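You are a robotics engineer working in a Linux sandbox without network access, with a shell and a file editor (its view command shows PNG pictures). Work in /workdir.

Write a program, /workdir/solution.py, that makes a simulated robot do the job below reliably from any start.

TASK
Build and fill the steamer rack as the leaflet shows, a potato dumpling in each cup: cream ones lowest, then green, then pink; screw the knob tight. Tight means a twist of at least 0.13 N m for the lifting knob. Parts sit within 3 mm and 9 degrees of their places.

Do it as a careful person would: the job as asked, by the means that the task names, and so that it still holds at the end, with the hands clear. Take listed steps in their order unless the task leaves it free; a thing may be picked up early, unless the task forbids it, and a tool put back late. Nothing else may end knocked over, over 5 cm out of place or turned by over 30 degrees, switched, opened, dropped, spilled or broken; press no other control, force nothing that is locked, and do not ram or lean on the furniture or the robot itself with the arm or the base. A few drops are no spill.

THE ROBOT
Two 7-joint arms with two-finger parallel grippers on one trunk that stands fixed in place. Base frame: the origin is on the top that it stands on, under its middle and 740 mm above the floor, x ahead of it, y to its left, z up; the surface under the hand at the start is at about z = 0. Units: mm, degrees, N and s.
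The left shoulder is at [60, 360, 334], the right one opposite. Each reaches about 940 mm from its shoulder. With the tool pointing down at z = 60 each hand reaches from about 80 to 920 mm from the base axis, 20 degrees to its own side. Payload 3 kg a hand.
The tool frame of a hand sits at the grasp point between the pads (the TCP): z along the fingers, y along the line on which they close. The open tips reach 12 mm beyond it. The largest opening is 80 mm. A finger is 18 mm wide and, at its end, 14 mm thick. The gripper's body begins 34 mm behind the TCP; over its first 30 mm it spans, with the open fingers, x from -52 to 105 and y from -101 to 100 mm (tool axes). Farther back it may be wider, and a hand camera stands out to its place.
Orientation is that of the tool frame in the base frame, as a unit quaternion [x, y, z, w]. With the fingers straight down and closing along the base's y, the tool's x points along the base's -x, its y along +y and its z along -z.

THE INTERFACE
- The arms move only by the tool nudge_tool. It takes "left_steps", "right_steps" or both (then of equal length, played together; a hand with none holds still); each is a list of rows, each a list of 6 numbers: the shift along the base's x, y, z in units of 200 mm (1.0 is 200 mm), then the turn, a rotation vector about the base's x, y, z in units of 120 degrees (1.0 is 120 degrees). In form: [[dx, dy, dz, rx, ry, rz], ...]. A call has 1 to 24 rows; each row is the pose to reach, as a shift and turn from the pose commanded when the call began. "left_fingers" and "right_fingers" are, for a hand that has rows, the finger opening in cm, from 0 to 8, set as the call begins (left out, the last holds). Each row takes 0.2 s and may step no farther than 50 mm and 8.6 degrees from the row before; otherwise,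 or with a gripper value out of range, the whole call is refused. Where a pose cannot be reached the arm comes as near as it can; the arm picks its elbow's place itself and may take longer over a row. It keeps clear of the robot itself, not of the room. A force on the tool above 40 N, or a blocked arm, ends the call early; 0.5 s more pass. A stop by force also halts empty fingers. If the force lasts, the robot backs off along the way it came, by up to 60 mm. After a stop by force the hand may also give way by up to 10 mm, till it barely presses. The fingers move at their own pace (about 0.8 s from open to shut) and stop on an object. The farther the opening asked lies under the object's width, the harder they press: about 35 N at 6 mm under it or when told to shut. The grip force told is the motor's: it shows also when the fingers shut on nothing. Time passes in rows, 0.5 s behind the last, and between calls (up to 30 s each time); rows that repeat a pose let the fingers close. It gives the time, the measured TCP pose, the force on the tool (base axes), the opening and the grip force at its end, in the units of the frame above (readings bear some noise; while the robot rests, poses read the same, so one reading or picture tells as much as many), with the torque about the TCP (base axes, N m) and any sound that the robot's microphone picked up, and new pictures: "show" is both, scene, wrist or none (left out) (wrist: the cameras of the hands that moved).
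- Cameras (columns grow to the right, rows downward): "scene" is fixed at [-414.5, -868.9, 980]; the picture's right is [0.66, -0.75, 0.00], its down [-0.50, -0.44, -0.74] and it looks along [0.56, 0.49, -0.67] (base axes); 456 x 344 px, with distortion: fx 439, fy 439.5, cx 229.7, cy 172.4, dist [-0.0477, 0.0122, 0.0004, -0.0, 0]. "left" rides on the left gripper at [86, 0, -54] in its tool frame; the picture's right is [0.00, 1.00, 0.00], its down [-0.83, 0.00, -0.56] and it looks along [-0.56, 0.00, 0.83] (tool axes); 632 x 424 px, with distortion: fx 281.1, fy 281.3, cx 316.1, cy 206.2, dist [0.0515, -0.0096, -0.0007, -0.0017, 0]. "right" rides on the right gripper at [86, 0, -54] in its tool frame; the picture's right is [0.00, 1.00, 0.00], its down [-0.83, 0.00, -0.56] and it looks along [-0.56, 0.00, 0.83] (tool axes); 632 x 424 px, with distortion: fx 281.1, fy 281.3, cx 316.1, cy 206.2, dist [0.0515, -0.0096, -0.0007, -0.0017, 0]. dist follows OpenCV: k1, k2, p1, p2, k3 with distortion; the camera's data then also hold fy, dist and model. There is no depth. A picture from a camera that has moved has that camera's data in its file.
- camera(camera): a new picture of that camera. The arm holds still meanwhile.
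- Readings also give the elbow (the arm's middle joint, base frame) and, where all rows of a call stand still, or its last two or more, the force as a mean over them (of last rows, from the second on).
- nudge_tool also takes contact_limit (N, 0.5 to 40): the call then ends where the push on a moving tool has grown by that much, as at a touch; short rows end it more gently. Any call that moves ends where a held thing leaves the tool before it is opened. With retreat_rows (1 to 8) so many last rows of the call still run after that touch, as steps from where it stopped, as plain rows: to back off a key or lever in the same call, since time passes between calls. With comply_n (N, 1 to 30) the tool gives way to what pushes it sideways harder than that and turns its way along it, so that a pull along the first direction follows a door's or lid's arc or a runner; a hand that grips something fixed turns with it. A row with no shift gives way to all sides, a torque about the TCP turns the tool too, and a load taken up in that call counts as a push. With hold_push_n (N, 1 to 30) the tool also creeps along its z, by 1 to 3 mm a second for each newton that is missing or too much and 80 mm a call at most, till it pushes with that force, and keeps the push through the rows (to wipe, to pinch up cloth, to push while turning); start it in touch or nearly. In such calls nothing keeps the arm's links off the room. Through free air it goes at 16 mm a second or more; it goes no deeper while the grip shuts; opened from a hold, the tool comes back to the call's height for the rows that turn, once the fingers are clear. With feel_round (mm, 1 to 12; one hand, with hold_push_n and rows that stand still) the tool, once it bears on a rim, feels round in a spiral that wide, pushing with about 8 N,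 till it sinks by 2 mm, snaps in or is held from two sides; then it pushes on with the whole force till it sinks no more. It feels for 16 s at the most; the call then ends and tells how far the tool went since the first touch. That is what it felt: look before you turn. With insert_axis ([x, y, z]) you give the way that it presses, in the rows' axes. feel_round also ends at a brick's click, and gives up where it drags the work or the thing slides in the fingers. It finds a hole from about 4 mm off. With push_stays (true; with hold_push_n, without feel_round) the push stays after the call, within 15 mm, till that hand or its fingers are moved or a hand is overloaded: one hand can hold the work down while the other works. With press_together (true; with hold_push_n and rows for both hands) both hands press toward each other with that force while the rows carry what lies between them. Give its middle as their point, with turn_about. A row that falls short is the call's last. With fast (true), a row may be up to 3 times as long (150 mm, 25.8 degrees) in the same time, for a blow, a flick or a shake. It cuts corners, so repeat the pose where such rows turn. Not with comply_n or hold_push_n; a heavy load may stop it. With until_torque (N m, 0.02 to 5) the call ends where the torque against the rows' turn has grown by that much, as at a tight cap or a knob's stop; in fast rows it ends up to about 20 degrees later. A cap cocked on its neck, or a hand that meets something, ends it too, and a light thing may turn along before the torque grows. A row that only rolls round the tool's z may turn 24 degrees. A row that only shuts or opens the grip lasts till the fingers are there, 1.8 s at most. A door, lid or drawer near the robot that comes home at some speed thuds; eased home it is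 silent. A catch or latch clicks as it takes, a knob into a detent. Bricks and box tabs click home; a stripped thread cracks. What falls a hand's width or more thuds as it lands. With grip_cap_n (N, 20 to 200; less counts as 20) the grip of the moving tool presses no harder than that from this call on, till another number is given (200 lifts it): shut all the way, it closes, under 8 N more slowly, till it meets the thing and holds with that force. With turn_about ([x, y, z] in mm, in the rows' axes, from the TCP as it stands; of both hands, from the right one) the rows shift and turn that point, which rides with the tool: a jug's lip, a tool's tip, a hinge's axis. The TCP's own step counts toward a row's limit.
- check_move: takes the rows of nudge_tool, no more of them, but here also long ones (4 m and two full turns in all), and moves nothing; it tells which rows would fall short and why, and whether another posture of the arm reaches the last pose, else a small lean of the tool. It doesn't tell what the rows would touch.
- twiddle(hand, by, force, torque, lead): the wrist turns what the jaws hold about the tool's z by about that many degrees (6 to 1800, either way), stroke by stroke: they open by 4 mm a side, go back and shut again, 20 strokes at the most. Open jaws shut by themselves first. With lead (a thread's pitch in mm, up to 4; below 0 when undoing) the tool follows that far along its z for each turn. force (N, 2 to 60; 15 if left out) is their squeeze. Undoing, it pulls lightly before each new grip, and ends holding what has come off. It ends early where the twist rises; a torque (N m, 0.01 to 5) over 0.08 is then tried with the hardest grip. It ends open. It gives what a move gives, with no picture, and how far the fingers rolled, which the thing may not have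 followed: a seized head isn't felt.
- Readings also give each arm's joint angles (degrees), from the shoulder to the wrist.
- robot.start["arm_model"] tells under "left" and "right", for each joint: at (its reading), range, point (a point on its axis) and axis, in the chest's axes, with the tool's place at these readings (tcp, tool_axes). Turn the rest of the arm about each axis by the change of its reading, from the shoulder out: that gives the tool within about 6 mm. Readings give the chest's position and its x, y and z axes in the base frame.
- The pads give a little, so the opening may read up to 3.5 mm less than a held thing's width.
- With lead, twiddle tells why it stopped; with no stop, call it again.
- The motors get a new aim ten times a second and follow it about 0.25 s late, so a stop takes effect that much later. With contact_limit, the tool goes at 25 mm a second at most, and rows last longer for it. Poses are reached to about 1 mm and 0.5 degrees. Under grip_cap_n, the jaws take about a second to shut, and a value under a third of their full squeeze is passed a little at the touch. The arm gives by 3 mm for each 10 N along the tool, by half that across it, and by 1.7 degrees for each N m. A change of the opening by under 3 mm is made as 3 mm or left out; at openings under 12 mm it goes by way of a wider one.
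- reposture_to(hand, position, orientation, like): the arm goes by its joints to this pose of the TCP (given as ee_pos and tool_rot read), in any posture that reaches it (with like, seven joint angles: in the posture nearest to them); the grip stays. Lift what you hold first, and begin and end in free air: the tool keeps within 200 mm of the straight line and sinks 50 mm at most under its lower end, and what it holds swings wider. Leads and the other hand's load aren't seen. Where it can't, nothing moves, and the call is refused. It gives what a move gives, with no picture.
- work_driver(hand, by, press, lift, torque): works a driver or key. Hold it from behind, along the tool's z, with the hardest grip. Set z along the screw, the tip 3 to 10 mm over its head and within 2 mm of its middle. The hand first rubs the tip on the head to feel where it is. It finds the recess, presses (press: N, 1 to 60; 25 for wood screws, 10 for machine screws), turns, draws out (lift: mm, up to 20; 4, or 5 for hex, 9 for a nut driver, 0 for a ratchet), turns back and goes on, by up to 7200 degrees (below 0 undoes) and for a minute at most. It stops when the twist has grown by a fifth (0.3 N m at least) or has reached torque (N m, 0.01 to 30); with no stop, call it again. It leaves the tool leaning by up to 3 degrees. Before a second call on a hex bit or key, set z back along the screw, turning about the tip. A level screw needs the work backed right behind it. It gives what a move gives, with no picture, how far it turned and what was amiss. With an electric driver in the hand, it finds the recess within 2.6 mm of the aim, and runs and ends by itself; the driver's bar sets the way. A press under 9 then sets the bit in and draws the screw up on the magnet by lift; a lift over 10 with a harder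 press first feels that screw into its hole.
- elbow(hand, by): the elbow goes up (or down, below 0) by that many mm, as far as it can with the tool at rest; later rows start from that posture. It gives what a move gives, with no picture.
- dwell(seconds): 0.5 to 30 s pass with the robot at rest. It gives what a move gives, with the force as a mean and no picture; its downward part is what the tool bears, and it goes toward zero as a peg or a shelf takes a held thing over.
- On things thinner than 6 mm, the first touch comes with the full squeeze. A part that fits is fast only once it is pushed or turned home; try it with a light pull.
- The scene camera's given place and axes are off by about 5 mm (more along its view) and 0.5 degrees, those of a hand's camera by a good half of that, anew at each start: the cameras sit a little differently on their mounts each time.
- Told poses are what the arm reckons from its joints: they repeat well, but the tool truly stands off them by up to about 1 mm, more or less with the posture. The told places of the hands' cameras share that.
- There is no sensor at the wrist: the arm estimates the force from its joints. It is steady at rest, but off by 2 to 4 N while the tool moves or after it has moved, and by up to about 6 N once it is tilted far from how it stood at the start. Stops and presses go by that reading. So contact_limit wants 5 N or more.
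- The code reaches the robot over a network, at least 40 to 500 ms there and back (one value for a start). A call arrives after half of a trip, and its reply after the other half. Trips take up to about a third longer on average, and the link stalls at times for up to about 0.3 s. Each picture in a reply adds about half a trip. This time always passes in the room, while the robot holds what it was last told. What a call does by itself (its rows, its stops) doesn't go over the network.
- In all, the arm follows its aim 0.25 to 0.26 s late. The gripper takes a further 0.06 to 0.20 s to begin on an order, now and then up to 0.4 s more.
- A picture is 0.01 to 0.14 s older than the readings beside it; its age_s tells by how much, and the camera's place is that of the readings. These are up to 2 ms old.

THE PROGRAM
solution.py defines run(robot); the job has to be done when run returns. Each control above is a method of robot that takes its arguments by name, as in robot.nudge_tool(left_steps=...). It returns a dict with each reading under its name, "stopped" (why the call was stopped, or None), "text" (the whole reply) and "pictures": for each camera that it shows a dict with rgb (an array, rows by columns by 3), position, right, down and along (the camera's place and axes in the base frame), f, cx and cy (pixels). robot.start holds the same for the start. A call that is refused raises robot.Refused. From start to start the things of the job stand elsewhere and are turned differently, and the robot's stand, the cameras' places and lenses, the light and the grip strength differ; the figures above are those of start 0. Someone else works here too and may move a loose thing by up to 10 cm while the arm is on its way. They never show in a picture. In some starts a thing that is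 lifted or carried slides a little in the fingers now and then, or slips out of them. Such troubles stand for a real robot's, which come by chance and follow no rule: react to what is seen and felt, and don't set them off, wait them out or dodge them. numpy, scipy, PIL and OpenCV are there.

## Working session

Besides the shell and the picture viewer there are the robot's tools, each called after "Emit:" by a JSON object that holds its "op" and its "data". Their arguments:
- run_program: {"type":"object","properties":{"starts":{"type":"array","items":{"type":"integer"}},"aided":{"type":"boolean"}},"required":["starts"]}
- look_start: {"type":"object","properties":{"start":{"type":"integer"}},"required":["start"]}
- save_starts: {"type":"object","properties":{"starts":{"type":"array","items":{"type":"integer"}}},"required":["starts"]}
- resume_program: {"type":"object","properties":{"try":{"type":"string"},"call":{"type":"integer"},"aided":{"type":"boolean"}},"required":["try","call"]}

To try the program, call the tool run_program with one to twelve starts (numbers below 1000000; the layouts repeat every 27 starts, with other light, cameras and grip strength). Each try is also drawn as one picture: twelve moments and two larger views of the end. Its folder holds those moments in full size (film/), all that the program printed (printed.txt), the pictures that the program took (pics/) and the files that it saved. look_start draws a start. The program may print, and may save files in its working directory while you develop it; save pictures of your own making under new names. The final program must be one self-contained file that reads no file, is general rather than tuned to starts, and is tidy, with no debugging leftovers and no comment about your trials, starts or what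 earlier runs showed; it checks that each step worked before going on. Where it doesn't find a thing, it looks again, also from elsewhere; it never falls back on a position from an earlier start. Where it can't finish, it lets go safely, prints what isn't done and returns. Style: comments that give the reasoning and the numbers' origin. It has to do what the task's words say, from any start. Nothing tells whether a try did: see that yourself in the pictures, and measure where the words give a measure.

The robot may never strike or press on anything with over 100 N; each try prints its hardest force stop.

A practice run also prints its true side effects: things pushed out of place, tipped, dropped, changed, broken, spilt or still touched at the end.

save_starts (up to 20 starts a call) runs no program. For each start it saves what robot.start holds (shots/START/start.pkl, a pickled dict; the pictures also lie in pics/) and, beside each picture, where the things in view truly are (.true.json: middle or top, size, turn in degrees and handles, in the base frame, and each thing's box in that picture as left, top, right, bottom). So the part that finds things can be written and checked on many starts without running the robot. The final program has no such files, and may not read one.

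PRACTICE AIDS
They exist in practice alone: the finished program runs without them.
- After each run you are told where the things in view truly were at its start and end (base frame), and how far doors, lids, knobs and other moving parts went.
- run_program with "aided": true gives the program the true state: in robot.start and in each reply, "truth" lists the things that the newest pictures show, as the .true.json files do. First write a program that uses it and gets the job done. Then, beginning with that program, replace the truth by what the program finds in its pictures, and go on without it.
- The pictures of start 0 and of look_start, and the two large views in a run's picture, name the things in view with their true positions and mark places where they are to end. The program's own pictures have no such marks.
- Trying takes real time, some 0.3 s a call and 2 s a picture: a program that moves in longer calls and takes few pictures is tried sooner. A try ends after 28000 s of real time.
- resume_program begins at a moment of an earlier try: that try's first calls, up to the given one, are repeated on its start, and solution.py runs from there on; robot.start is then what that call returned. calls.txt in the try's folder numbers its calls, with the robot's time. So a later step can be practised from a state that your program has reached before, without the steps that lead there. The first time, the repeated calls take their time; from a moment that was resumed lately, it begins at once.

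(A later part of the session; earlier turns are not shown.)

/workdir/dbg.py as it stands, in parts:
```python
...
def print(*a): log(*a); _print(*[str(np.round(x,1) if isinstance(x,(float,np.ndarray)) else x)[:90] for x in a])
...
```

```bash
cd /workdir; sed -n 381,730p src/70_job.py; cat dbg.py; cat mk.sh; cat dev.py
```

```text
        say('   in hand', at - expected[0], np.degrees(Rotation.from_matrix(axes @ expected[1].T).as_rotvec()))
        self.hold = Hold(thing, view.tcp, view.tool_axes, at, axes)

    def let_go(self, opening):
        self.hand.fingers(opening)
        self.hold, self.threaded = None, False

    # ------------------------------------------------------------ parts on the post

    def lowest_on_post(self, poses):
        """Of these poses with a part on its seat, the best one, raised as far as it takes
        for the camera to stay above the post; the part slides down the rest by itself."""
        room = self.room()
        for rest in range(0, 60, 3):
            best, margin = best_of(lifted(poses, rest), room, HAND_BODY,
                                   POST_TOP + 8 - self.rack.seat - rest)
            if margin > 2:
                return best, rest
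        raise Trouble("the hand has no room at the post")

    def thread(self, kind):
        """Sets the held part on the post and lowers it."""
        hand, rack = self.hand, self.rack
        yaws = np.arange(0, 360, 10.0) if kind == "tube" else rack.yaw + np.arange(4) * 90
        lowest, rest = self.lowest_on_post(self.hold.poses(at_height(rack.post, rack.seat), yaws))
        part_yaw = bearing((axes_of(lowest) @ self.hold.axes)[:, 0])
        say('   lowest', lowest, rest)

        def over(z):
            return self.hold.carry(at_height(rack.post, z), part_yaw, lowest[3])

        def underside():
            return hand.point(self.hold.at)[2]

        self.travel(over(POST_TOP + 8), POST_TOP + 8 - rack.seat - rest)
        self.check_hold(hand.look())
        hand.go(over(POST_TOP + 3), stride=5)
        hand.centre(self.hold.at, at_height(rack.post, POST_TOP + 3), 0.8)
        if hand.feel_down(POST_TOP - POST_SHOULDER):
            raise Trouble(f"the {kind} met the stud")
        for _ in range(4):
            view = hand.look()
            self.check_hold(view)
            studs = find_studs(view, rack.post, 2.5)
            say('   stud', [s - rack.post for s in studs], hand.point(self.hold.at) - rack.post)
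            if studs:
                rack.post = at_height(min(studs, key=lambda stud: apart(stud, rack.post)), 0)
            elif not self.troubles:
                raise Trouble("the stud does not show in the hole")
            hand.centre(self.hold.at, at_height(rack.post, POST_SHOULDER + 3), 0.35)
            # Small circles on the way down let the chamfer guide the part in.
            row = np.arange(1, 24)
            size = 1.4 * np.clip(np.minimum(row, 22 - row) / 2, 0, 1)
            self.threaded = True
            stopped = hand.shift(size[:, None] * heading(60.0 * row)
                                 - np.outer(np.minimum(row / 22, 1) * 9, UP), contact_limit=12)
            self.check_hold(hand.look())
            say('   wiggled', stopped, hand.point(self.hold.at) - rack.post, hand.force)
            if underside() < POST_SHOULDER - 3:
                break
            self.threaded = False
            hand.go(over(POST_SHOULDER + 3), stride=2)
        else:
            raise Trouble(f"the {kind} catches on the post's shoulder")
        # The post keeps the part level, so from here on the hand only goes down.
        hand.shift(np.outer([1, 1, 1], at_height(rack.post - hand.point(self.hold.at), 0)))
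        stopped = hand.follow([lifted(hand.pose, rack.seat + rest + 0.5 - underside())],
                              stride=5, contact_limit=10)
        say('   lowered', stopped, hand.point(self.hold.at) - rack.post, hand.force)

    def is_seated(self, kind):
        """Whether a part of this kind lies on the rack's seat."""
        hand, rack = self.hand, self.rack
        seat = at_height(rack.post, rack.seat)
        if kind == "tray":
            self.travel(self.eye_at(at_height(seat + 20 * heading(rack.yaw), 330), -30))
            fit = fit_tray(hand.look(), seat, spin(rack.yaw), 3)
            if fit:
                say('   seated', fit.origin - seat, wrap(fit.yaw - rack.yaw, 90), fit.tilt)
            if not fit or np.linalg.norm(fit.origin - seat) > 2.5 or fit.tilt > 4:
                return False
            rack.twist, rack.filled = wrap(fit.yaw - rack.yaw, 90), set()
            return True
        if kind == "knob":
            return self.look_at_knob() is not None
        way = rack.yaw + 90 * np.round((bearing(seat - SHOULDER) - rack.yaw) / 90)
        self.travel(hand.aimed_at(seat, 290 - rack.seat / 2, way, 0))
        view = hand.look()
        if kind == "tube":
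            return tube_shows(view, seat + TUBE_H * UP, way)
        rim, clearness = fit_rings(view, seat + PLATE * UP, (LID_R,), 3)
        say('   lid', rim - seat, clearness)
        return clearness > 1.4 and np.linalg.norm(rim - seat - PLATE * UP) < 4

    def add_part(self, kind):
        if kind != "tube":
            self.find_post()
        self.take_part(kind)
        self.thread(kind)
        self.let_go(GRIPS[kind][0])
        if not self.is_seated(kind):
            raise Trouble(f"the {kind} is not on its seat")
        self.rack.parts.append(kind)

    # ------------------------------------------------------------ dumplings

    def plan_dumpling(self, colour):
        """The next cup, its dumpling, and the poses to take it and to set it down.

        A dumpling stays upright if both poses have the same pitch. The cups on the robot's
        side and the dumplings near its shoulder allow few pitches, so all are matched up."""
        rack, dumplings = self.rack, self.loose(colour)
        # One that lies astray on the tray is in the way, and so goes first.
        dumplings = [d for d in dumplings if d.at[2] > BOARD_TOP][:1] or dumplings
        room = self.room(dumplings[0] if len(dumplings) == 1 else None)
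        grips = {(dumpling, pitch): self.plan_grip(dumpling, pitch)
                 for dumpling in dumplings for pitch in DUMPLING_PITCHES}
        cups, plans = sorted(set(range(4)) - rack.filled), {}
        for cup in cups:
            places = {pitch: best_of(self.over_cup(rack.cups()[cup], dumpling_in_hand(pitch), YAWS, pitch),
                                     room, hand_points(46), OVER_POST - rack.floor - 30)
                      for pitch in DUMPLING_PITCHES}
            for dumpling in dumplings:
                options = [(min(here, there, 7) + (here + there) / 20 - abs(lean - pitch) / 4
                            - abs(pitch + 25) / 60 - abs(place[3] - grip[3]) / 300, grip, place)
                           for lean, (place, there) in places.items()
                           for (other, pitch), (grip, here) in grips.items()
                           if other is dumpling and min(here, there) > 1 and abs(lean - pitch) < 30]
                plans[cup, dumpling] = max(options, key=lambda o: o[0], default=(-50, None, None))
        count = min(len(cups), len(dumplings))
        matches = [list(zip(order, chosen)) for order in permutations(cups, count)
                   for chosen in combinations(dumplings, count)]
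        match = max(matches, key=lambda pairs: sum(-np.exp(-plans[pair][0] / 3) for pair in pairs))
        # The easiest goes first: that makes room round the others.
        cup, dumpling = max(match, key=lambda pair: plans[pair][0])
        if plans[cup, dumpling][1] is None:
            raise Trouble("no dumpling can be brought to an empty cup")
        say('   margins', np.array([plans[p][0] for p in match]))
        return cup, dumpling, *plans[cup, dumpling][1:]

    def plan_grip(self, dumpling, pitch):
        poses = poses_for(dumpling.at + DUMPLING_H / 2 * UP, dumpling_in_hand(pitch), YAWS, pitch)
        if dumpling.at[2] > BOARD_TOP:
            poses[:, 2] = self.rack.floor + CUP_TOP + finger_depth(pitch) + 3
        return best_of(poses, self.room(dumpling), hand_points(52), 50)

    def find_cup(self, view, cup):
        """The cup's middle as seen from here; a turn of the hand shifts it by a mm or two."""
        rack = self.rack
        for centre in cup_centres(find_dots(view, at_height(rack.post, rack.floor), np.eye(3))):
            if apart(centre, rack.cups()[cup]) < 5:
                say('   dots', centre - rack.cups()[cup])
                return centre
        say('   NO DOTS')
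        if apart(self.find_rack(view), rack.post) > 5:
            raise Trouble("the rack has been moved")
        return rack.cups()[cup]

    def over_cup(self, middle, held, yaws, pitch):
        """Poses with this point of the tool's frame over a cup's middle and the fingertips
        12 mm above its rim."""
        poses = poses_for(middle, held, yaws, pitch)
        poses[:, 2] = self.rack.floor + CUP_TOP + finger_depth(pitch) + 12
        return poses

    def in_cups(self, view):
        """The cups in which a dumpling of the right colour sits, and the dumplings astray."""
        rack, filled, astray = self.rack, set(), []
        for colour, at in find_dumplings(view, self.table, rack.floor + DOT_Z):
            misses = [apart(at, cup) for cup in rack.cups()]
            say('   cup', colour, min(misses)) if min(misses) < 40 else None
            if colour == rack.colour and min(misses) < 4.5:
                filled.add(int(np.argmin(misses)))
            elif colour == rack.colour and apart(at, rack.post) < TRAY_R:
                astray.append(Thing(colour, at))
        return filled, astray

    def count_cups(self, view):
        self.rack.filled, astray = self.in_cups(view)
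        self.things = [thing for thing in self.things if thing.at[2] <= BOARD_TOP] + astray

    def add_dumpling(self, colour):
        hand, rack = self.hand, self.rack
        cup, dumpling, grip, place = self.plan_dumpling(colour)
        say('   plan', cup, dumpling.at, grip, place)
        self.take(dumpling, lambda: self.plan_grip(dumpling, grip[4]))
        self.travel(lifted(place, OVER_POST - place[2]), OVER_POST - place[2])
        view = hand.look()
        self.check_hold(view)
        middle = self.find_cup(view, cup)
        hand.go(place, stride=20)
        self.check_hold(hand.look())
        place = self.over_cup(middle, self.hold.middle, [place[3]], place[4])[0]
        hand.centre(np.zeros(3), place[:3] - 4 * UP, 0.6)
        hand.shift(np.outer([2, 4, 6, 6, 6], -UP))
        self.let_go(46)
        hand.go(lifted(hand.pose, 45), stride=15)
        if cup not in self.in_cups(hand.look())[0]:
            raise Trouble("the dumpling is not in its cup")
        rack.filled.add(cup)
        if len(rack.filled) == 4:
            self.count_cups(self.look_down_on_rack())
            if len(rack.filled) < 4:
                raise Trouble("a cup is empty again")

    # ------------------------------------------------------------ the knob

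    def look_at_knob(self):
        """The knob's gap, seen from 30 degrees above the level so that its head hides nothing."""
        self.travel(self.eye_at(at_height(self.rack.post, POST_SHOULDER), 26, 170))
        return knob_gap(self.hand.look(), self.rack.post)

    def add_knob(self):
        """Sets the knob on the stud, which enters it by 7 mm before the thread begins."""
        hand, rack = self.hand, self.rack
        self.take_part("knob")
        above = at_height(rack.post, POST_TOP + 8)
        self.travel(best_of(self.hold.poses(above, np.arange(0, 360, 10.0)), self.room(),
                            HAND_BODY, 20)[0], 16)
        hand.centre(self.hold.at, above - 5 * UP, 0.4)
        if not hand.feel_down(14):
            raise Trouble("the knob did not meet the stud")
        say('   knob', hand.point(self.hold.at) - rack.post)
        if hand.point(self.hold.at)[2] > POST_TOP - 5:
            hand.nudge([hand.pose] * 3, hold_push_n=6, feel_round=4)
            say('   felt', hand.point(self.hold.at) - rack.post)
        if hand.point(self.hold.at)[2] > POST_TOP - 5:
            raise Trouble("the knob does not go over the stud")
        self.let_go(GRIPS["knob"][0])
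        rack.parts.append("knob")

    def tighten(self):
        """Screws the knob down, with the hand's axis on the post's so as not to drag the rack."""
        hand, rack = self.hand, self.rack
        gap = self.look_at_knob()
        if gap is None:
            raise Trouble("the knob is not on the stud")
        yaw = bearing(rack.post - SHOULDER) + 30
        hand.fingers(GRIPS["knob"][0])
        self.travel(pose(at_height(rack.post, POST_TOP + KNOB_H + 20), yaw, 0), 40)
        for twist in TWISTS:
            middle, _ = fit_rings(hand.look(), at_height(rack.post, rack.rim[1]), (LID_R,), 12)
            say('   lid', middle - rack.post, _)
            if apart(middle, rack.post) > 5:
                raise Trouble("the rack has been moved")
            rack.post = at_height(middle, 0)
            grip = at_height(middle, KNOB_SEAT + max(gap, 0) + 20)
            hand.go(pose(grip, yaw, 0), stride=12, contact_limit=10)
            hand.centre(np.zeros(3), grip, 0.4)
            reply = hand.note(self.robot.twiddle(hand=hand.side, by=1000, force=20, torque=twist,
                                                 lead=THREAD_PITCH))
            say('   twiddled', hand.pose - np.r_[rack.post, 0, 0, 0], reply["stopped"], reply["fingers rolled"], reply["strokes"])
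            gap -= reply["fingers rolled"] / 360 * THREAD_PITCH
            stop = reply["stopped"] or ""
            if stop:
                break
        if "twist" in stop and gap < 1.5:
            reply = hand.note(self.robot.twiddle(hand=hand.side, by=20, force=20, torque=LAST_TWIST))
            say('   last', reply["stopped"], reply["fingers rolled"], reply["strokes"])
        gap = self.look_at_knob()
        if "twist" not in stop or gap is None or gap > 1.5:
            raise Trouble("the knob has not come tight on its seat")
        rack.tight = True

    # ------------------------------------------------------------ the whole

    def prepare(self):
        # The left hand starts over the work; it is not needed and waits out of the way.
        self.left.go(pose([380, 480, 500], 0, 0))
        views = self.survey()
        self.calibrate()
        for view in views:
            view.remount(self.hand.mount)
        self.take_stock(views)
        self.find_post()

    def step(self):
        kind = self.rack.next
        if kind in COLOURS:
            self.add_dumpling(kind)
        elif kind == "knob":
            self.add_knob()
        elif kind == "twist":
            self.tighten()
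        else:
            if kind == "tray":
                self.stand_rack()
            self.add_part(kind)

    def free_hand(self):
        """Puts what the hand still holds back where it came from; a part that is round
        the post would jam if pulled, and is left to slide down."""
        hand = self.hand
        if self.hold and not self.threaded and self.still_holds():
            self.put_down(self.taken_at)
        elif self.hold or hand.grip > 1:
            self.let_go(max(hand.opening + 12, 34))

    def recover(self):
        """Frees the hand and looks at everything anew."""
        rack = self.rack
        self.shunned += [] if self.goal is None else [self.goal]
        self.rack_in_doubt = True
        self.free_hand()
        view = self.look_down_on_rack()
        self.rack_in_doubt = False
        self.survey()
        if "knob" not in rack.parts:
            self.find_post()
        if rack.parts and "lid" not in rack.parts:
            self.count_cups(view)
        # A part that left the fingers over the post may have found its seat all the same.
        if rack.next in STACK and self.is_seated(rack.next):
            rack.parts.append(rack.next)

    def work(self):
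        """Does step after step; gives up after six troubles in a row."""
        ready = False
        while self.rack.next and self.troubles < 6:
            try:
                if not ready:
                    self.prepare()
                    ready = True
                elif self.troubles:
                    self.recover()
                self.goal = None
                mark(self)
                if self.rack.next:
                    self.step()
                self.troubles = 0
            except (Trouble, self.robot.Refused) as trouble:
                print("Looking again:", trouble)
                mark(self)
                self.troubles += 1

    def withdraw(self):
        try:
            self.free_hand()
            if self.rack.post is not None:
                self.travel(self.eye_at(at_height(self.rack.post, 420), -20))
        except (Trouble, self.robot.Refused):
            self.hand.follow([lifted(self.hand.pose, 100)], opening=80)


def run(robot):
    job = Job(robot)
    job.work()
    job.withdraw()
    if job.rack.next:
        print("Not done: the leaflet's steps from the", name_of(job.rack.next), "on.")

# ---- development only
import pickle
_print=print
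def log(*a): _print(*a, file=open("log.txt","a"))
def print(*a): log(*a); _print(*[str(np.round(x,1) if isinstance(x,(float,np.ndarray)) else x)[:90] for x in a])
np.set_printoptions(suppress=True, precision=2, linewidth=200)
_look = Hand.look
_count = [0]
def look(self, name=None):
    r = self.robot.camera(camera=self.side); p = dict(r["pictures"][self.side])
    p.update(width=self.opening, truth=r.get("truth"), mount=self.mount, tic=self.tool_in_camera)
    _count[0] += 1
    name = name or "%03d" % _count[0]
    pickle.dump(p, open(name + ".pkl", "wb"))
    v = View(p, self.mount, self.tool_in_camera, self.opening); v.truth = r.get("truth"); v.name = name
    return v
Hand.look = look
def sh(H, tag): print(tag, H.pose, "F", H.force, "w", H.opening, H.grip)
def truth(v, k): return [t for t in v.truth if k in t["name"]]
def tr(v, *ks):
    for k in ks:
        for t in truth(v, k): print("     T", t["name"], t["centre"], t["yaw"], t["tilt"])
def prime(robot):
    s = dict(robot.dwell(seconds=0.5)); p = robot.camera(camera="right")["pictures"]["right"]
    s["pictures"] = dict(right=p, left=p); robot.start = s
class Counted:
    def __init__(s, robot): s._r = robot; s.n = 0; s.t = 0; s.start = robot.start; s.Refused = robot.Refused
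    def __getattr__(s, k):
        f = getattr(s._r, k)
        def g(**a):
            s.n += 1; r = f(**a)
            if isinstance(r, dict) and k != "check_move":
                x = {q: v for q, v in r.items() if not q.startswith(("left", "right", "chest", "stopped in", "stops so")) and q not in ("t", "taken", "text", "pictures", "truth", "fingers rolled", "strokes") and v is not None}
                if x and not (list(x) == ["stopped"] and "contact_limit" in a and "force" in x["stopped"]): log("  !", s.n, k, r.get("t"), str(x)[:260])
                if "t" in r: s.t = r["t"]
                if "right_elbow" in r:
                    s.last = r
                    open("arm.txt", "a").write(" ".join("%.3f" % v for v in [s.n, s.t, *r["right_ee_pos"], *r["right_tool_rot"], *r["right_joint angles"], *r["right_elbow"], r["right_width"], r["right_grasp_force"], *r["right_wrist_force"]]) + "\n")
            elif k == "check_move" and "fall short" in r["text"]: open("refused.txt", "a").write("%d %s\n" % (s.n, r["text"][:700].replace("\n", " ")))
            return r
        return g
def keep(job, k, n):
    import copy
    st = dict(table=job.table, leaflet=job.leaflet, board=job.board, things=[t.__dict__ for t in job.things], rack=job.rack.__dict__, mount=job.hand.mount, tic=job.hand.tool_in_camera, yaw=job.hand.pose[3])
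    pickle.dump(st, open("state%02d.pkl" % k, "wb"))
def restore(robot, st):
    prime(robot); job = Job(robot)
    job.table, job.leaflet, job.board = st["table"], st["leaflet"], st["board"]
    job.shunned=[]; job.things = [Thing(**t) for t in st["things"]]; job.rack.__dict__.update(st["rack"])
    job.hand.mount, job.hand.tool_in_camera = st["mount"], st["tic"]; job.hand.pose[3] = st["yaw"] + wrap(job.hand.pose[3] - st["yaw"])
    return job
def say(*a): log(*[np.round(x,2) if isinstance(x,(float,np.floating)) else {k:round(float(v),1) for k,v in x.items()} if isinstance(x,dict) else x for x in a])
import time
_k=[0]
def mark(job):
    keep(job,_k[0],0); log('#',_k[0],job.rack.next,'call',job.robot.n,'pic',_count[0],'t',job.robot.t,'cpu',int(time.process_time())); _k[0]+=1
_run=run
def run(robot): _run(Counted(robot))
#!/bin/bash
# mk.sh [extra files]: solution.py = src + extras
cd /workdir; python - "$@" <<'PY'
import glob,sys
parts=[open(f).read().rstrip('\n')+'\n' for f in sorted(glob.glob('src/[0-9]*.py'))+sys.argv[1:]]
open('solution.py','w').write('\n\n'.join(parts))
PY
python -m py_compile solution.py
import glob, pickle, os, sys
from tools import load, save, plane
exec(''.join(open(f).read() for f in sorted(glob.glob('/workdir/src/[0-9]*.py'))))
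np.set_printoptions(suppress=True,precision=2,linewidth=170)
_s=pickle.load(open('/workdir/shots/0/start.pkl','rb')); _p=_s['pictures']['right']; _A=camera_axes(_p)
TIC=(_A.T@(np.array(_s['right_ee_pos'])-_p['position']),_A.T@Rotation.from_quat(_s['right_tool_rot']).as_matrix())
def V(run,name,mount=np.zeros(6)):
    p=load(run,name); v=View(p,mount,TIC,p['width']); v.rgb=p['rgb']; v.truth=p.get('truth'); v.pic=p; return v
R7=['007_start%d'%s for s in (29,34,39,44,49)]
def u8(a,lo,hi): return (np.clip((np.nan_to_num(a)-lo)/(hi-lo),0,1)*255).astype(np.uint8)
def W(run,name):
    p=load(run,name); v=View(p,p['mount'],p['tic'],p['width']); v.rgb=p['rgb']; v.truth=p.get('truth'); v.pic=p; return v
from PIL import Image
def show(ims,name='a',cols=2):
    ims=[i if i.ndim==3 else np.dstack([i]*3) for i in ims]
    h=max(i.shape[0] for i in ims); w=max(i.shape[1] for i in ims)
    ims=[np.pad(i,((0,h-i.shape[0]),(0,w-i.shape[1]),(0,0))) for i in ims]
    while len(ims)%cols: ims.append(np.zeros_like(ims[0]))
    Image.fromarray(np.vstack([np.hstack(ims[k:k+cols]) for k in range(0,len(ims),cols)])).save('/workdir/v/%s.png'%name)
def crop(v,p,half=60,z=3):
    c=v.project(p); M=np.array([[z,0,-z*(c[0]-half)],[0,z,-z*(c[1]-half)]],float)
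    return cv2.warpAffine(v.rgb,M,(2*half*z,2*half*z),flags=cv2.INTER_CUBIC)
say=print
def offline(run,k,pic,yaw=None):
    """A Job without a robot, at state k, with the hand where it took this picture."""
    st=pickle.load(open('/workdir/runs/%s/state%02d.pkl'%(run,k),'rb')); job=Job.__new__(Job)
    job.table,job.leaflet,job.board=st['table'],st['leaflet'],st['board']; job.shunned=[]; job.rack_in_doubt=False; job.hold=None
    job.things=[Thing(**t) for t in st['things']]; job.rack=Rack(); job.rack.__dict__.update(st['rack'])
    h=job.hand=Hand.__new__(Hand); h.mount,h.tool_in_camera=st['mount'],st['tic']; v=W(run,pic)
    h.pose=pose_from(v.tcp,v.tool_axes,st['yaw'] if yaw is None else yaw); h.opening=v.pic['width']
    return job
```

```bash
cd /workdir; ls; ls runs | tail -30; cat ex15.py ex16.py; cat t28.py
```

```text
__pycache__
cal5.pkl
dbg.py
dev.py
ex1.py
ex10.py
ex11.py
ex12.py
ex13.py
ex14.py
ex15.py
ex16.py
ex2.py
ex3.py
ex4.py
ex5.py
ex6.py
ex7.py
ex8.py
ex9.py
ex_res.py
fit1.py
fit2.py
kin.py
lay.py
lg.sh
lib0.py
mk.sh
pics
res.sh
runs
shots
solution.py
src
start0
t1.py
t10.py
t11.py
t2.py
t20.py
t21.py
t22.py
t23.py
t24.py
t25.py
t26.py
t27.py
t28.py
t29.py
t3.py
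t30.py
t4.py
t5.py
t6.py
t7.py
t8.py
t9.py
tools.py
v
024_start29
025_start29
026_start29
027_start29
028_start30
028_start37
028_start38
028_start53
029_start30
029_start38
029_start53
030_start30
030_start53
031_start30
032_start54
032_start55
032_start57
032_start58
032_start59
032_start60
032_start62
032_start64
032_start65
032_start68
032_start73
032_start80
033_start53
033_start58
033_start60
034_start60
def run(robot):
    robot=Counted(robot)
    H=Hand(robot,'right'); Hand(robot,'left').go(pose([380,480,500],0,0))
    H.go(pose([350,-520,300],-20,-25))
    D=[t for t in H.look().truth if 'dumpling' in t['name']]
    D.sort(key=lambda t:-apart(t['centre'],SHOULDER))
    def tru(at):
        t=min([t for t in H.look().truth if 'dumpling' in t['name']],key=lambda t:apart(t['centre'],at)); return np.array(t['centre'])-at, t['tilt']
    for k,(X,off) in enumerate(product((37.4,36.6,35.8,34.5),(0,1.2,2.4))):
        if k>=len(D): break
        d=D[k]; at=at_height(d['centre'],10)
        if apart(at,SHOULDER)<210: continue
        yaw=wrap(d['yaw']+(18 if k%2==0 else 0)+20,36)-20
        g=poses_for(at+14.5*UP+off*heading(yaw+90),dumpling_in_hand(-25),[yaw],-25)[0]
        H.fingers(52); H.go(lifted(g,45)); H.fingers(X); w0=H.opening
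        H.go(lifted(g,16),stride=10); H.centre(np.zeros(3),g[:3]+16*UP,0.5); f0=H.force
        st=H.shift(np.outer([2,4,6,8,10,12,14,16,16,16],-UP)); a=(H.opening,H.grip,H.force-f0,H.pose[2]-g[2])
        H.note(robot.dwell(seconds=1)); b=(H.opening,H.grip)
        H.go(lifted(g,40),stride=10); H.go(lifted(g,40)+[60,0,0,20,0,0],stride=28); H.go(lifted(g,40),stride=28)
        print(d['name'][:5],at[:2],X,off,k%2,'w0',w0,st is not None,*a,b,'up',H.opening,H.grip,*tru(at+14.5*UP))
        H.go(lifted(g,1),stride=10); H.fingers(52); H.go(lifted(g,45))
def run(robot):
    robot=Counted(robot)
    H=Hand(robot,'right'); Hand(robot,'left').go(pose([380,480,500],0,0))
    def rep(tag,r):
        H.note(r); sp,el,wr,si=posture(H.pose[None]); print(tag,r['t'],H.pose.round(1),np.array(r['right_joint angles']).round(),'sunk',el[0,2]-r['right_elbow'][2],r['stopped'],[k for k in r if not k.startswith(('left','right','chest')) and k not in('t','text','pictures','truth','stopped')])
    def to(q,like):
        try: rep('rep',robot.reposture_to(hand='right',position=list(q[:3]),orientation=list(Rotation.from_matrix(axes_of(q)).as_quat()),like=like))
        except robot.Refused as e: print('refused',e)
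    home=pose([450,-330,400],20,-20); H.go(home); rep('home',robot.dwell(seconds=0.5))
    for like in ([-96,-35,119,130,30,70,-60],[118,43,-98,136,35,83,-32],[-50,-45,80,130,20,80,-50]):
        to(home,like); rep('elbow',robot.elbow(hand='right',by=300)); rep('elbow',robot.elbow(hand='right',by=300)); to(home,like); to(home,[5,-10,0,130,0,80,0])
    q=pose([388,-359,130],60,-25); H.go(q); rep('q',robot.dwell(seconds=0.5))
    for by in (-30,30,-100,300): rep('elbow %d'%by,robot.elbow(hand='right',by=by))
from dev import *
import re
def near_dots(view,middle,yaw):
    model=middle+CUP_DOTS@spin(yaw).T+DOT_Z*UP
    dots=find_dots(view,middle,np.eye(3))
    if len(dots)<3: return None,0
    d=(dots[:,None]-model).reshape(-1,3); d=d[np.hypot(d[:,0],d[:,1])<4.5]
    if len(d)<3: return None,0
    agree=np.linalg.norm(d[:,None]-d,axis=2)<0.6; b=agree[agree.sum(1).argmax()]
    return (middle+d[b].mean(0),b.sum()) if b.sum()>=3 else (None,b.sum())
out=[];ims=[]
for run in sorted(glob.glob('runs/032*')):
    txt=open(run+'/printed.txt').read()
    ms=re.findall(r'^# (\d+) (\w+) call (\d+) pic (\d+)',txt,re.M)
    for (k,kind,c,p),(k2,_,c2,p2) in zip(ms,ms[1:]):
        if kind not in COLOURS or int(p2)-int(p) not in (5,6,7): continue
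        p=int(p); vs=[W(run[5:],'%03d'%j) for j in range(p+1,int(p2)+1)]
        st=pickle.load(open(run+'/state%02d.pkl'%int(k),'rb')); rack=Rack(); rack.__dict__.update(st['rack']); floor=rack.floor
        low=[v for v in vs if apart(v.tcp,rack.post)<60 and v.tcp[2]<floor+50]
        if not low: continue
        v=low[0]; after=vs[vs.index(v)+1]
        def near(v,p): return min([t for t in v.truth if 'dumpling' in t['name']],key=lambda t:np.linalg.norm(np.array(t['centre'])-p))
        d=near(v,v.tcp); q=pose_from(v.tcp,v.tool_axes,50)
        guess=v.tcp+v.tool_axes@dumpling_in_hand(q[4]); est=fit_dumpling(v,v.tints(st['table']),guess,kind)
        tr=[t for t in after.truth if 'tray' in t['name'] and abs(t['centre'][2]-floor-9)<3]
        if not tr or est is None: continue
        cups=np.array(tr[0]['centre'])+CUPS@spin(tr[0]['yaw']).T; cup=cups[np.argmin([apart(c,d['centre']) for c in cups])]
        mine=min(rack.cups(),key=lambda c:apart(c,cup)); m,n=near_dots(v,mine,rack.yaw+rack.twist); S=spin(q[3]).T
        if len(out)%9==0: ims.append(crop(v,est,100,2))
        if m is None: print('none',run,v.pic and p,n,q[4].round()); continue
        out.append([int(run[-2:]),q[4],n,*(S@(est-m-d['centre']+cup))[:2],*(S@(m-cup))[:2],*(S@(est-d['centre']))[:2],(v.tool_axes.T@(est-v.tcp))[1]])
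o=np.array(out); print(len(o),o.mean(0),o.std(0),o[:,2].min())
for s in np.unique(o[:,0]): print(s,o[o[:,0]==s,3:].mean(0),o[o[:,0]==s,3:].std(0))
show(ims[:6],cols=3)
```

```bash
cd /workdir; for r in runs/033* runs/034*; do echo $r; head -c 5000 $r/log.txt; done; cat t25.py t26.py; cat lg.sh
```

```text
runs/033_start53
plain [ 408. -531.] 37.4 0 0 w0 37.0 False 37.3 1.0 [ 1.  -2.3  3.5] 0.4417821733055405 (37.3, 0.9) up 37.3 1.4 [-1.  -1.  40.5] 0
plain [ 340. -555.] 37.4 1.2 1 w0 37.3 False 37.6 1.5 [ 2.3 -0.2  0.3] 0.24178217330553764 (37.6, 0.7) up 37.6 1.2 [ 1.   1.  40.5] 0
spina [ 384. -467.] 37.4 2.4 0 w0 37.6 False 37.6 0.6 [ 1.  -0.8 -0.9] 0.0417821733055419 (37.6, 0.4) up 37.6 0.7 [ 0.   3.  40.5] 0
plain [ 272. -580.] 36.6 0 1 w0 36.6 False 37.0 1.5 [ 0.3 -1.4  0.5] 0.7417821733055376 (37.0, 1.5) up 37.0 1.0 [ 0.  -1.  39.5] 0
beet  [ 361. -403.] 36.6 1.2 0 w0 37.0 False 36.6 1.9 [-0.6  1.1 -1.1] -0.05821782669445952 (36.6, 1.1) up 36.6 1.1 [ 1.   2.  39.5] 1
spina [ 317. -492.] 36.6 2.4 1 w0 36.6 False 37.0 2.0 [-0.1 -0.2  2.4] -0.05821782669445952 (37.0, 1.2) up 37.0 1.2 [ 1.   3.  37.5] 3
spina [ 337. -339.] 35.8 0 0 w0 36.0 False 36.0 1.6 [-0.6 -1.9  3.1] 0.24178217330553764 (36.0, 2.4) up 36.0 2.3 [ 0.   1.  40.5] 1
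spina [ 249. -517.] 35.8 1.2 1 w0 36.0 False 35.3 1.2 [ 0.  -0.9 -1.9] 0.34178217330553906 (35.3, 2.0) up 35.3 1.4 [ 1.   2.  39.5] 0
beet  [ 293. -428.] 35.8 2.4 0 w0 35.3 False 36.0 2.2 [ 0.8 -0.8  1.8] 1.2417821733055376 (35.6, 1.2) up 35.6 1.4 [-5.   5.  38.5] 0
runs/033_start58
plain [ 400. -563.] 37.4 0 0 w0 37.0 False 37.7 1.1 [ 0.2 -0.1  0.4] 0.8417821733055391 (37.5, 1.1) up 37.5 1.5 [ 1.   0.  39.5] 0
spina [ 383. -497.] 37.4 1.2 1 w0 37.5 False 37.7 0.3 [ 0.3 -0.7 -0.5] 0.0417821733055419 (37.5, 1.7) up 37.7 1.8 [ 0.   1.  39.5] 0
plain [ 331. -581.] 37.4 2.4 0 w0 37.7 False 38.1 1.2 [-0.7 -0.7 -0.9] -0.5582178266944595 (37.5, 1.6) up 37.5 1.5 [ 0.   2.  40.5] 0
beet  [ 366. -431.] 36.6 0 1 w0 36.5 False 37.0 0.6 [-0.3  0.5  0.6] 0.14178217330554332 (37.0, 0.9) up 37.0 1.3 [-1.   0.  39.5] 0
plain [ 261. -599.] 36.6 1.2 0 w0 37.0 False 37.0 0.0 [1.5 0.1 1.4] 0.0417821733055419 (37.0, 0.1) up 37.0 0.0 [36.  40.   0.5] 0
  ! 86 nudge_tool 160.5 {'stopped': 'stopped in row 6 (right hand): the force on the tool passed its limit at 40 N (the readings are from after the stop); the commanded pose is now the measured one'}
spina [ 314. -515.] 36.6 2.4 1 w0 37.0 True 36.8 0.0 [0.5 1.1 1.2] 10.94178217330554 (36.8, 0.1) up 37.0 0.1 [0.  3.  0.5] 0
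  ! 92 nudge_tool 170.9 {'stopped': 'stopped in row 5 (right hand): the force on the tool passed its limit at 40 N (the readings are from after the stop); the commanded pose is now the measured one'}
runs/033_start60
plain [ 409. -571.] 37.4 0 0 w0 37.0 False 37.2 1.4 [0.4 1.5 1.5] 0.5417821733055419 (37.2, 1.5) up 37.2 1.3 [-1.  -1.  39.5] 1
plain [ 341. -595.] 37.4 1.2 1 w0 37.2 False 37.5 1.7 [-1.2  1.5  0.2] -0.05821782669445952 (37.5, 1.4) up 37.5 1.2 [ 1.   2.  40.5] 0
spina [ 387. -507.] 37.4 2.4 0 w0 37.5 False 37.2 1.5 [-0.4  0.4  1.9] -0.25821782669446236 (37.2, 1.0) up 37.2 1.3 [ 0.   4.  40.5] 0
plain [ 272. -618.] 36.6 0 1 w0 36.2 False 36.5 1.2 [-0.1  0.1  2.3] 0.4417821733055405 (36.5, 1.1) up 36.5 1.3 [ 0.   1.  39.5] 0
beet  [ 364. -443.] 36.6 1.2 0 w0 36.5 False 36.8 0.2 [ 0.7  0.1 -0.3] 0.24178217330553764 (37.0, 0.7) up 37.0 0.7 [ 1.   0.  39.5] 0
spina [ 318. -530.] 36.6 2.4 1 w0 37.0 False 36.8 1.1 [ 0.4 -0.5  1.2] -0.15821782669446094 (37.0, 3.2) up 36.2 0.0 [2.  2.  0.5] 0
spina [ 342. -378.] 35.8 0 0 w0 35.5 False 35.2 2.9 [ 1.6 -0.2  4.7] 1.041782173305542 (35.2, 2.9) up 35.2 2.5 [-2.  -1.  38.5] 0
spina [ 250. -554.] 35.8 1.2 1 w0 35.2 False 35.5 1.4 [0.2 0.7 0.8] -0.05821782669445952 (35.5, 1.7) up 35.5 1.4 [ 0.   1.  40.5] 0
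beet  [ 296. -466.] 35.8 2.4 0 w0 35.5 False 35.2 2.2 [0.7 0.7 1.6] 0.34178217330553906 (35.5, 2.4) up 35.2 2.3 [-2.   2.  40.5] 1
plain [ 228. -489.] 34.5 0 1 w0 34.2 False 34.8 2.0 [-0.9  0.7 -1.2] 0.7417821733055376 (34.8, 2.4) up 34.8 1.7 [ 0.  -1.  39.5] 0
runs/034_start60
home 6.7 [ 450.2 -330.4  400.1   20.   -19.7   -0.2] [ -8. -18.  13. 125.  -2.  92. -16.] sunk 1.3001522265236645 None []
rep 9.6 [ 450.  -330.1  399.7   20.2  -19.8    0.3] [-79. -55.  62. 122.  31. 104. -53.] sunk 115.31156399495342 None []
elbow 12.3 [ 450.1 -330.   400.2   20.2  -19.8    0.3] [ -3. -18.   9. 125.  -2.  92. -15.] sunk 0.21519339430199125 None []
elbow 13.3 [ 450.  -330.1  400.3   20.2  -19.8    0.3] [ -3. -18.   9. 125.  -2.  92. -15.] sunk 0.20841751257160013 None []
rep 16.4 [ 450.  -330.3  399.9   20.   -20.1    0. ] [-79. -56.  62. 122.  31. 104. -53.] sunk 115.26886588330058 None []
rep 19.9 [ 449.9 -330.4  399.8   20.1  -19.9    0.1] [ 15. -17.  -7. 125.  -6.  92. -11.] sunk 0.1072823963013434 None []
rep 24.1 [ 449.9 -330.6  400.1   19.9  -20.     0.1] [ 114.   39. -122.  124.   20.   97.  -40.] sunk 53.245851991822065 None []
elbow 25.8 [ 449.9 -330.5  400.    19.9  -20.     0.1] [ 147.   22. -145.  125.    5.   92.  -23.] sunk 7.24789848928674 None []
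elbow 26.7 [ 449.9 -330.5  400.2   19.9  -20.     0.1] [ 147.   22. -145.  124.    5.   92.  -23.] sunk 7.346920645455384 None []
rep 28.6 [ 450.  -330.1  400.2   20.   -20.     0. ] [ 114.   39. -122.  124.   20.   96.  -40.] sunk 52.25149782179858 None []
rep 32.9 [ 449.9 -330.2  399.8   20.1  -20.    -0.1] [ 15. -17.  -8. 125.  -6.  92. -11.] sunk 0.3416243777521686 None []
rep 36.1 [ 450.4 -330.2  400.    20.1  -19.9    0.1] [-68. -41.  59. 123.  21.  97. -42.] sunk 59.231508837116394 None []
elbow 38.0 [ 450.2 -330.5  400.2   20.1  -19.9    0.1] [-24. -20.  27. 125.   2.  92. -20.] sunk 4.116300107251959 None []
elbow 39.0 [ 450.1 -330.4  400.4   20.1  -19.9    0.1] [-24. -20.  27. 125.   2.  92. -20.] sunk 4.1128494546987895 None []
rep 41.2 [ 450.2 -330.1  399.6   19.9  -20.    -0. ] [-68. -41.  59. 124.  21.  97. -42.] sunk 59.47228739987395 None []
rep 44.5 [ 449.7 -330.2  400.    20.1  -20.     0. ] [ 15. -17.  -7. 125.  -6.  92. -11.] sunk 0.2268724210603068 None []
q 48.2 [ 388.  -358.4  130.1   59.9  -25.    -0.2] [ 15.  -5.  -7. 158. -29.  46. -29.] sunk -0.38800636398400457 None []
elbow -30 50.7 [ 388.1 -358.8  130.    59.9  -25.    -0.2] [ 86. -24. -82. 155. -52.  60. -12.] sunk 27.782963774168138 None []
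elbow 30 52.2 [ 388.1 -358.6  129.9   59.9  -25.    -0.2] [ 65.  -9. -59. 157. -37.  50. -23.] sunk 2.7663288952286393 None []
elbow -100 54.2 [ 388.2 -358.8  130.    59.9  -24.9   -0.2] [ 91. -47. -87. 153. -66.  79.  -2.] sunk 103.88773787514936 None []
elbow 300 55.9 [ 388.2 -358.7  130.    59.9  -25.    -0.2] [ 78. -14. -73. 156. -43.  54. -18.] sunk 9.867963256714006 None []
from dev import *
import re
AM=pickle.load(open('shots/0/start.pkl','rb'))['arm_model']['right']
def frames(q):
    """points and axes of the 7 joints in the base frame"""
    R=np.eye(3); t=np.zeros(3); P=[];A=[]
    for k in range(7):
        p=R@np.array(AM['point'][k])+t; a=R@np.array(AM['axis'][k]); P.append(p+[0,0,334]); A.append(a)
        Q=turned(a*(q[k]-AM['at'][k])); R=Q@R; t=Q@(t-p)+p
    return np.array(P),np.array(A),R@np.array(AM['tcp'])+t+[0,0,334],R@np.array(AM['tool_axes']).T
if __name__=='__main__':
  for f in sorted(glob.glob('runs/03[12]*/printed.txt')):
    run=os.path.dirname(f); 
    if not os.path.exists(run+'/arm.txt'): continue
    a=np.loadtxt(run+'/arm.txt'); txt=open(f).read(); 
    marks=[(int(c),int(k)) for k,c in re.findall(r'^# (\d+) \w+ call (\d+)',txt,re.M)]
    for n,F in re.findall(r'! (\d+) \w+ [\d.]+ .*leant on something, up to (\d+)',txt):
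        r=a[a[:,0]==int(n)][0]; k=max([k for c,k in marks if c<=int(n)]); st=pickle.load(open(run+'/state%02d.pkl'%k,'rb'))
        P,A,tcp,ax=frames(r[9:16]); q=pose_from(r[2:5],Rotation.from_quat(r[5:9]).as_matrix(),0); sp,el,wr,si=posture(q[None])
        top=at_height(st['rack']['post'],189); x5=np.cross(A[5],A[4])
        print(run[5:],n,F,q.round(),'wrist',P[5].round(),(wr[0]-P[5]).round(),'axis6',A[5],si[0],'post in link5',np.array([x5,A[5],A[4]])@(top-P[5]),len(st['rack']['parts']))
from t25 import *
rows=[]
for f in sorted(glob.glob('runs/032*/arm.txt')):
    a=np.loadtxt(f); qs=[]
    for r in a:
        q=pose_from(r[2:5],Rotation.from_quat(r[5:9]).as_matrix(),50); qs.append(q)
    qs=np.array(qs); sp,el,wr,si=posture(qs)
    for r,q,s,e,w,d in zip(a,qs,sp,el,wr,si):
        P,A,_,_=frames(r[9:16]); rows.append([int(f[14:16]),r[0],*q,s,np.linalg.norm(w-P[5]),e[2]-r[18],*r[9:16],np.linalg.norm(w+70*d-P[5]-70*A[5])])
R=np.array(rows); np.save('v/R.npy',R)
print(len(R),np.percentile(R[:,9],[50,75,90,95,99,100]),np.percentile(R[:,10],[50,75,90,95,99,100]),np.percentile(R[:,-1],[50,75,90,95,99,100]))

im=np.full((750,1300,3),255,np.uint8)
def pl(v,y0,sc,c):
    for k,x in enumerate(v): cv2.circle(im,(int(k*1300/len(v)),int(y0-sc*x)),1,c,-1)
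    cv2.line(im,(0,y0),(1300,y0),(0,0,0))
pl(R[:,9],200,2,(200,0,0)); pl(R[:,10],400,1.5,(0,120,0)); pl(R[:,11],600,0.8,(0,0,255)); pl(R[:,13],600,0.8,(255,120,0))
for k in np.flatnonzero(np.diff(R[:,0])): cv2.line(im,(int(k*1300/len(R)),0),(int(k*1300/len(R)),750),(0,0,0))
show([im],cols=1)
#!/bin/bash
# lg.sh RUN [width]: condensed log
f=runs/$1/log.txt; [ -f $f ] || f=runs/$1/printed.txt
grep -v "{'taken'\|{\"right joints\|{\"left joints" $f | sed "s/; the commanded pose.*//; s/  */ /g" | cut -c1-${2:-150}
```

```bash
cd /workdir; cp -r src src_032; grep -h "leant" runs/032_start54/printed.txt | cut -c1-260 | head -3; python - <<'E'
import re,glob,numpy as np
for f in sorted(glob.glob('/workdir/runs/0[23]*/printed.txt')):
    kind=None
    for l in open(f):
        if l.startswith('#'): kind=l.split()[2]
        m=re.match(r'\s+in hand \[(.*?)\] \[(.*?)\]',l)
        if m:
            a=np.array(m[1].split(),float); b=np.array(m[2].split(),float)
            if np.linalg.norm(a)>2.6 or np.linalg.norm(b)>4: print(f[14:25],kind,a,b)
E
```

```text
  ! 427 nudge_tool 724.4 {'the right forearm leant on something, up to 16 N': ''}
  ! 428 nudge_tool 725.8 {'the right forearm leant on something, up to 6 N': ''}
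  ! 429 nudge_tool 727.2 {'the right forearm leant on something, up to 6 N': ''}
022_start29 None [2.22 1.89 0.  ] [0. 0. 0.]
028_start38 cream [2.2  2.91 0.  ] [0. 0. 0.]
028_start53 tray [-0.68 -0.38 -5.  ] [ 0.48 -1.06  4.09]
032_start54 tube [-1.29  2.53 -2.56] [0. 0. 0.]
032_start54 tube [-0.73  1.72 -1.83] [0. 0. 0.]
032_start54 knob [-2.18  1.76  0.  ] [0. 0. 0.]
032_start57 tray [-0.98 -0.55 -3.42] [ 0.32 -1.07  3.59]
032_start59 tray [ 0.2   0.07 -7.23] [ 0.18 -0.77  5.18]
032_start59 tray [-0.57  1.02 -4.19] [-0.21 -0.79  0.92]
032_start59 tube [-1.54 -2.23  0.25] [0. 0. 0.]
032_start64 tube [-0.86 -1.22  2.22] [0. 0. 0.]
032_start68 tube [-0.45 -0.43  2.63] [0. 0. 0.]
032_start68 tube [ 0.13 -0.02  2.68] [0. 0. 0.]
032_start68 lid [ 0.15 -1.5   0.  ] [ 0.   -0.   -4.29]
```

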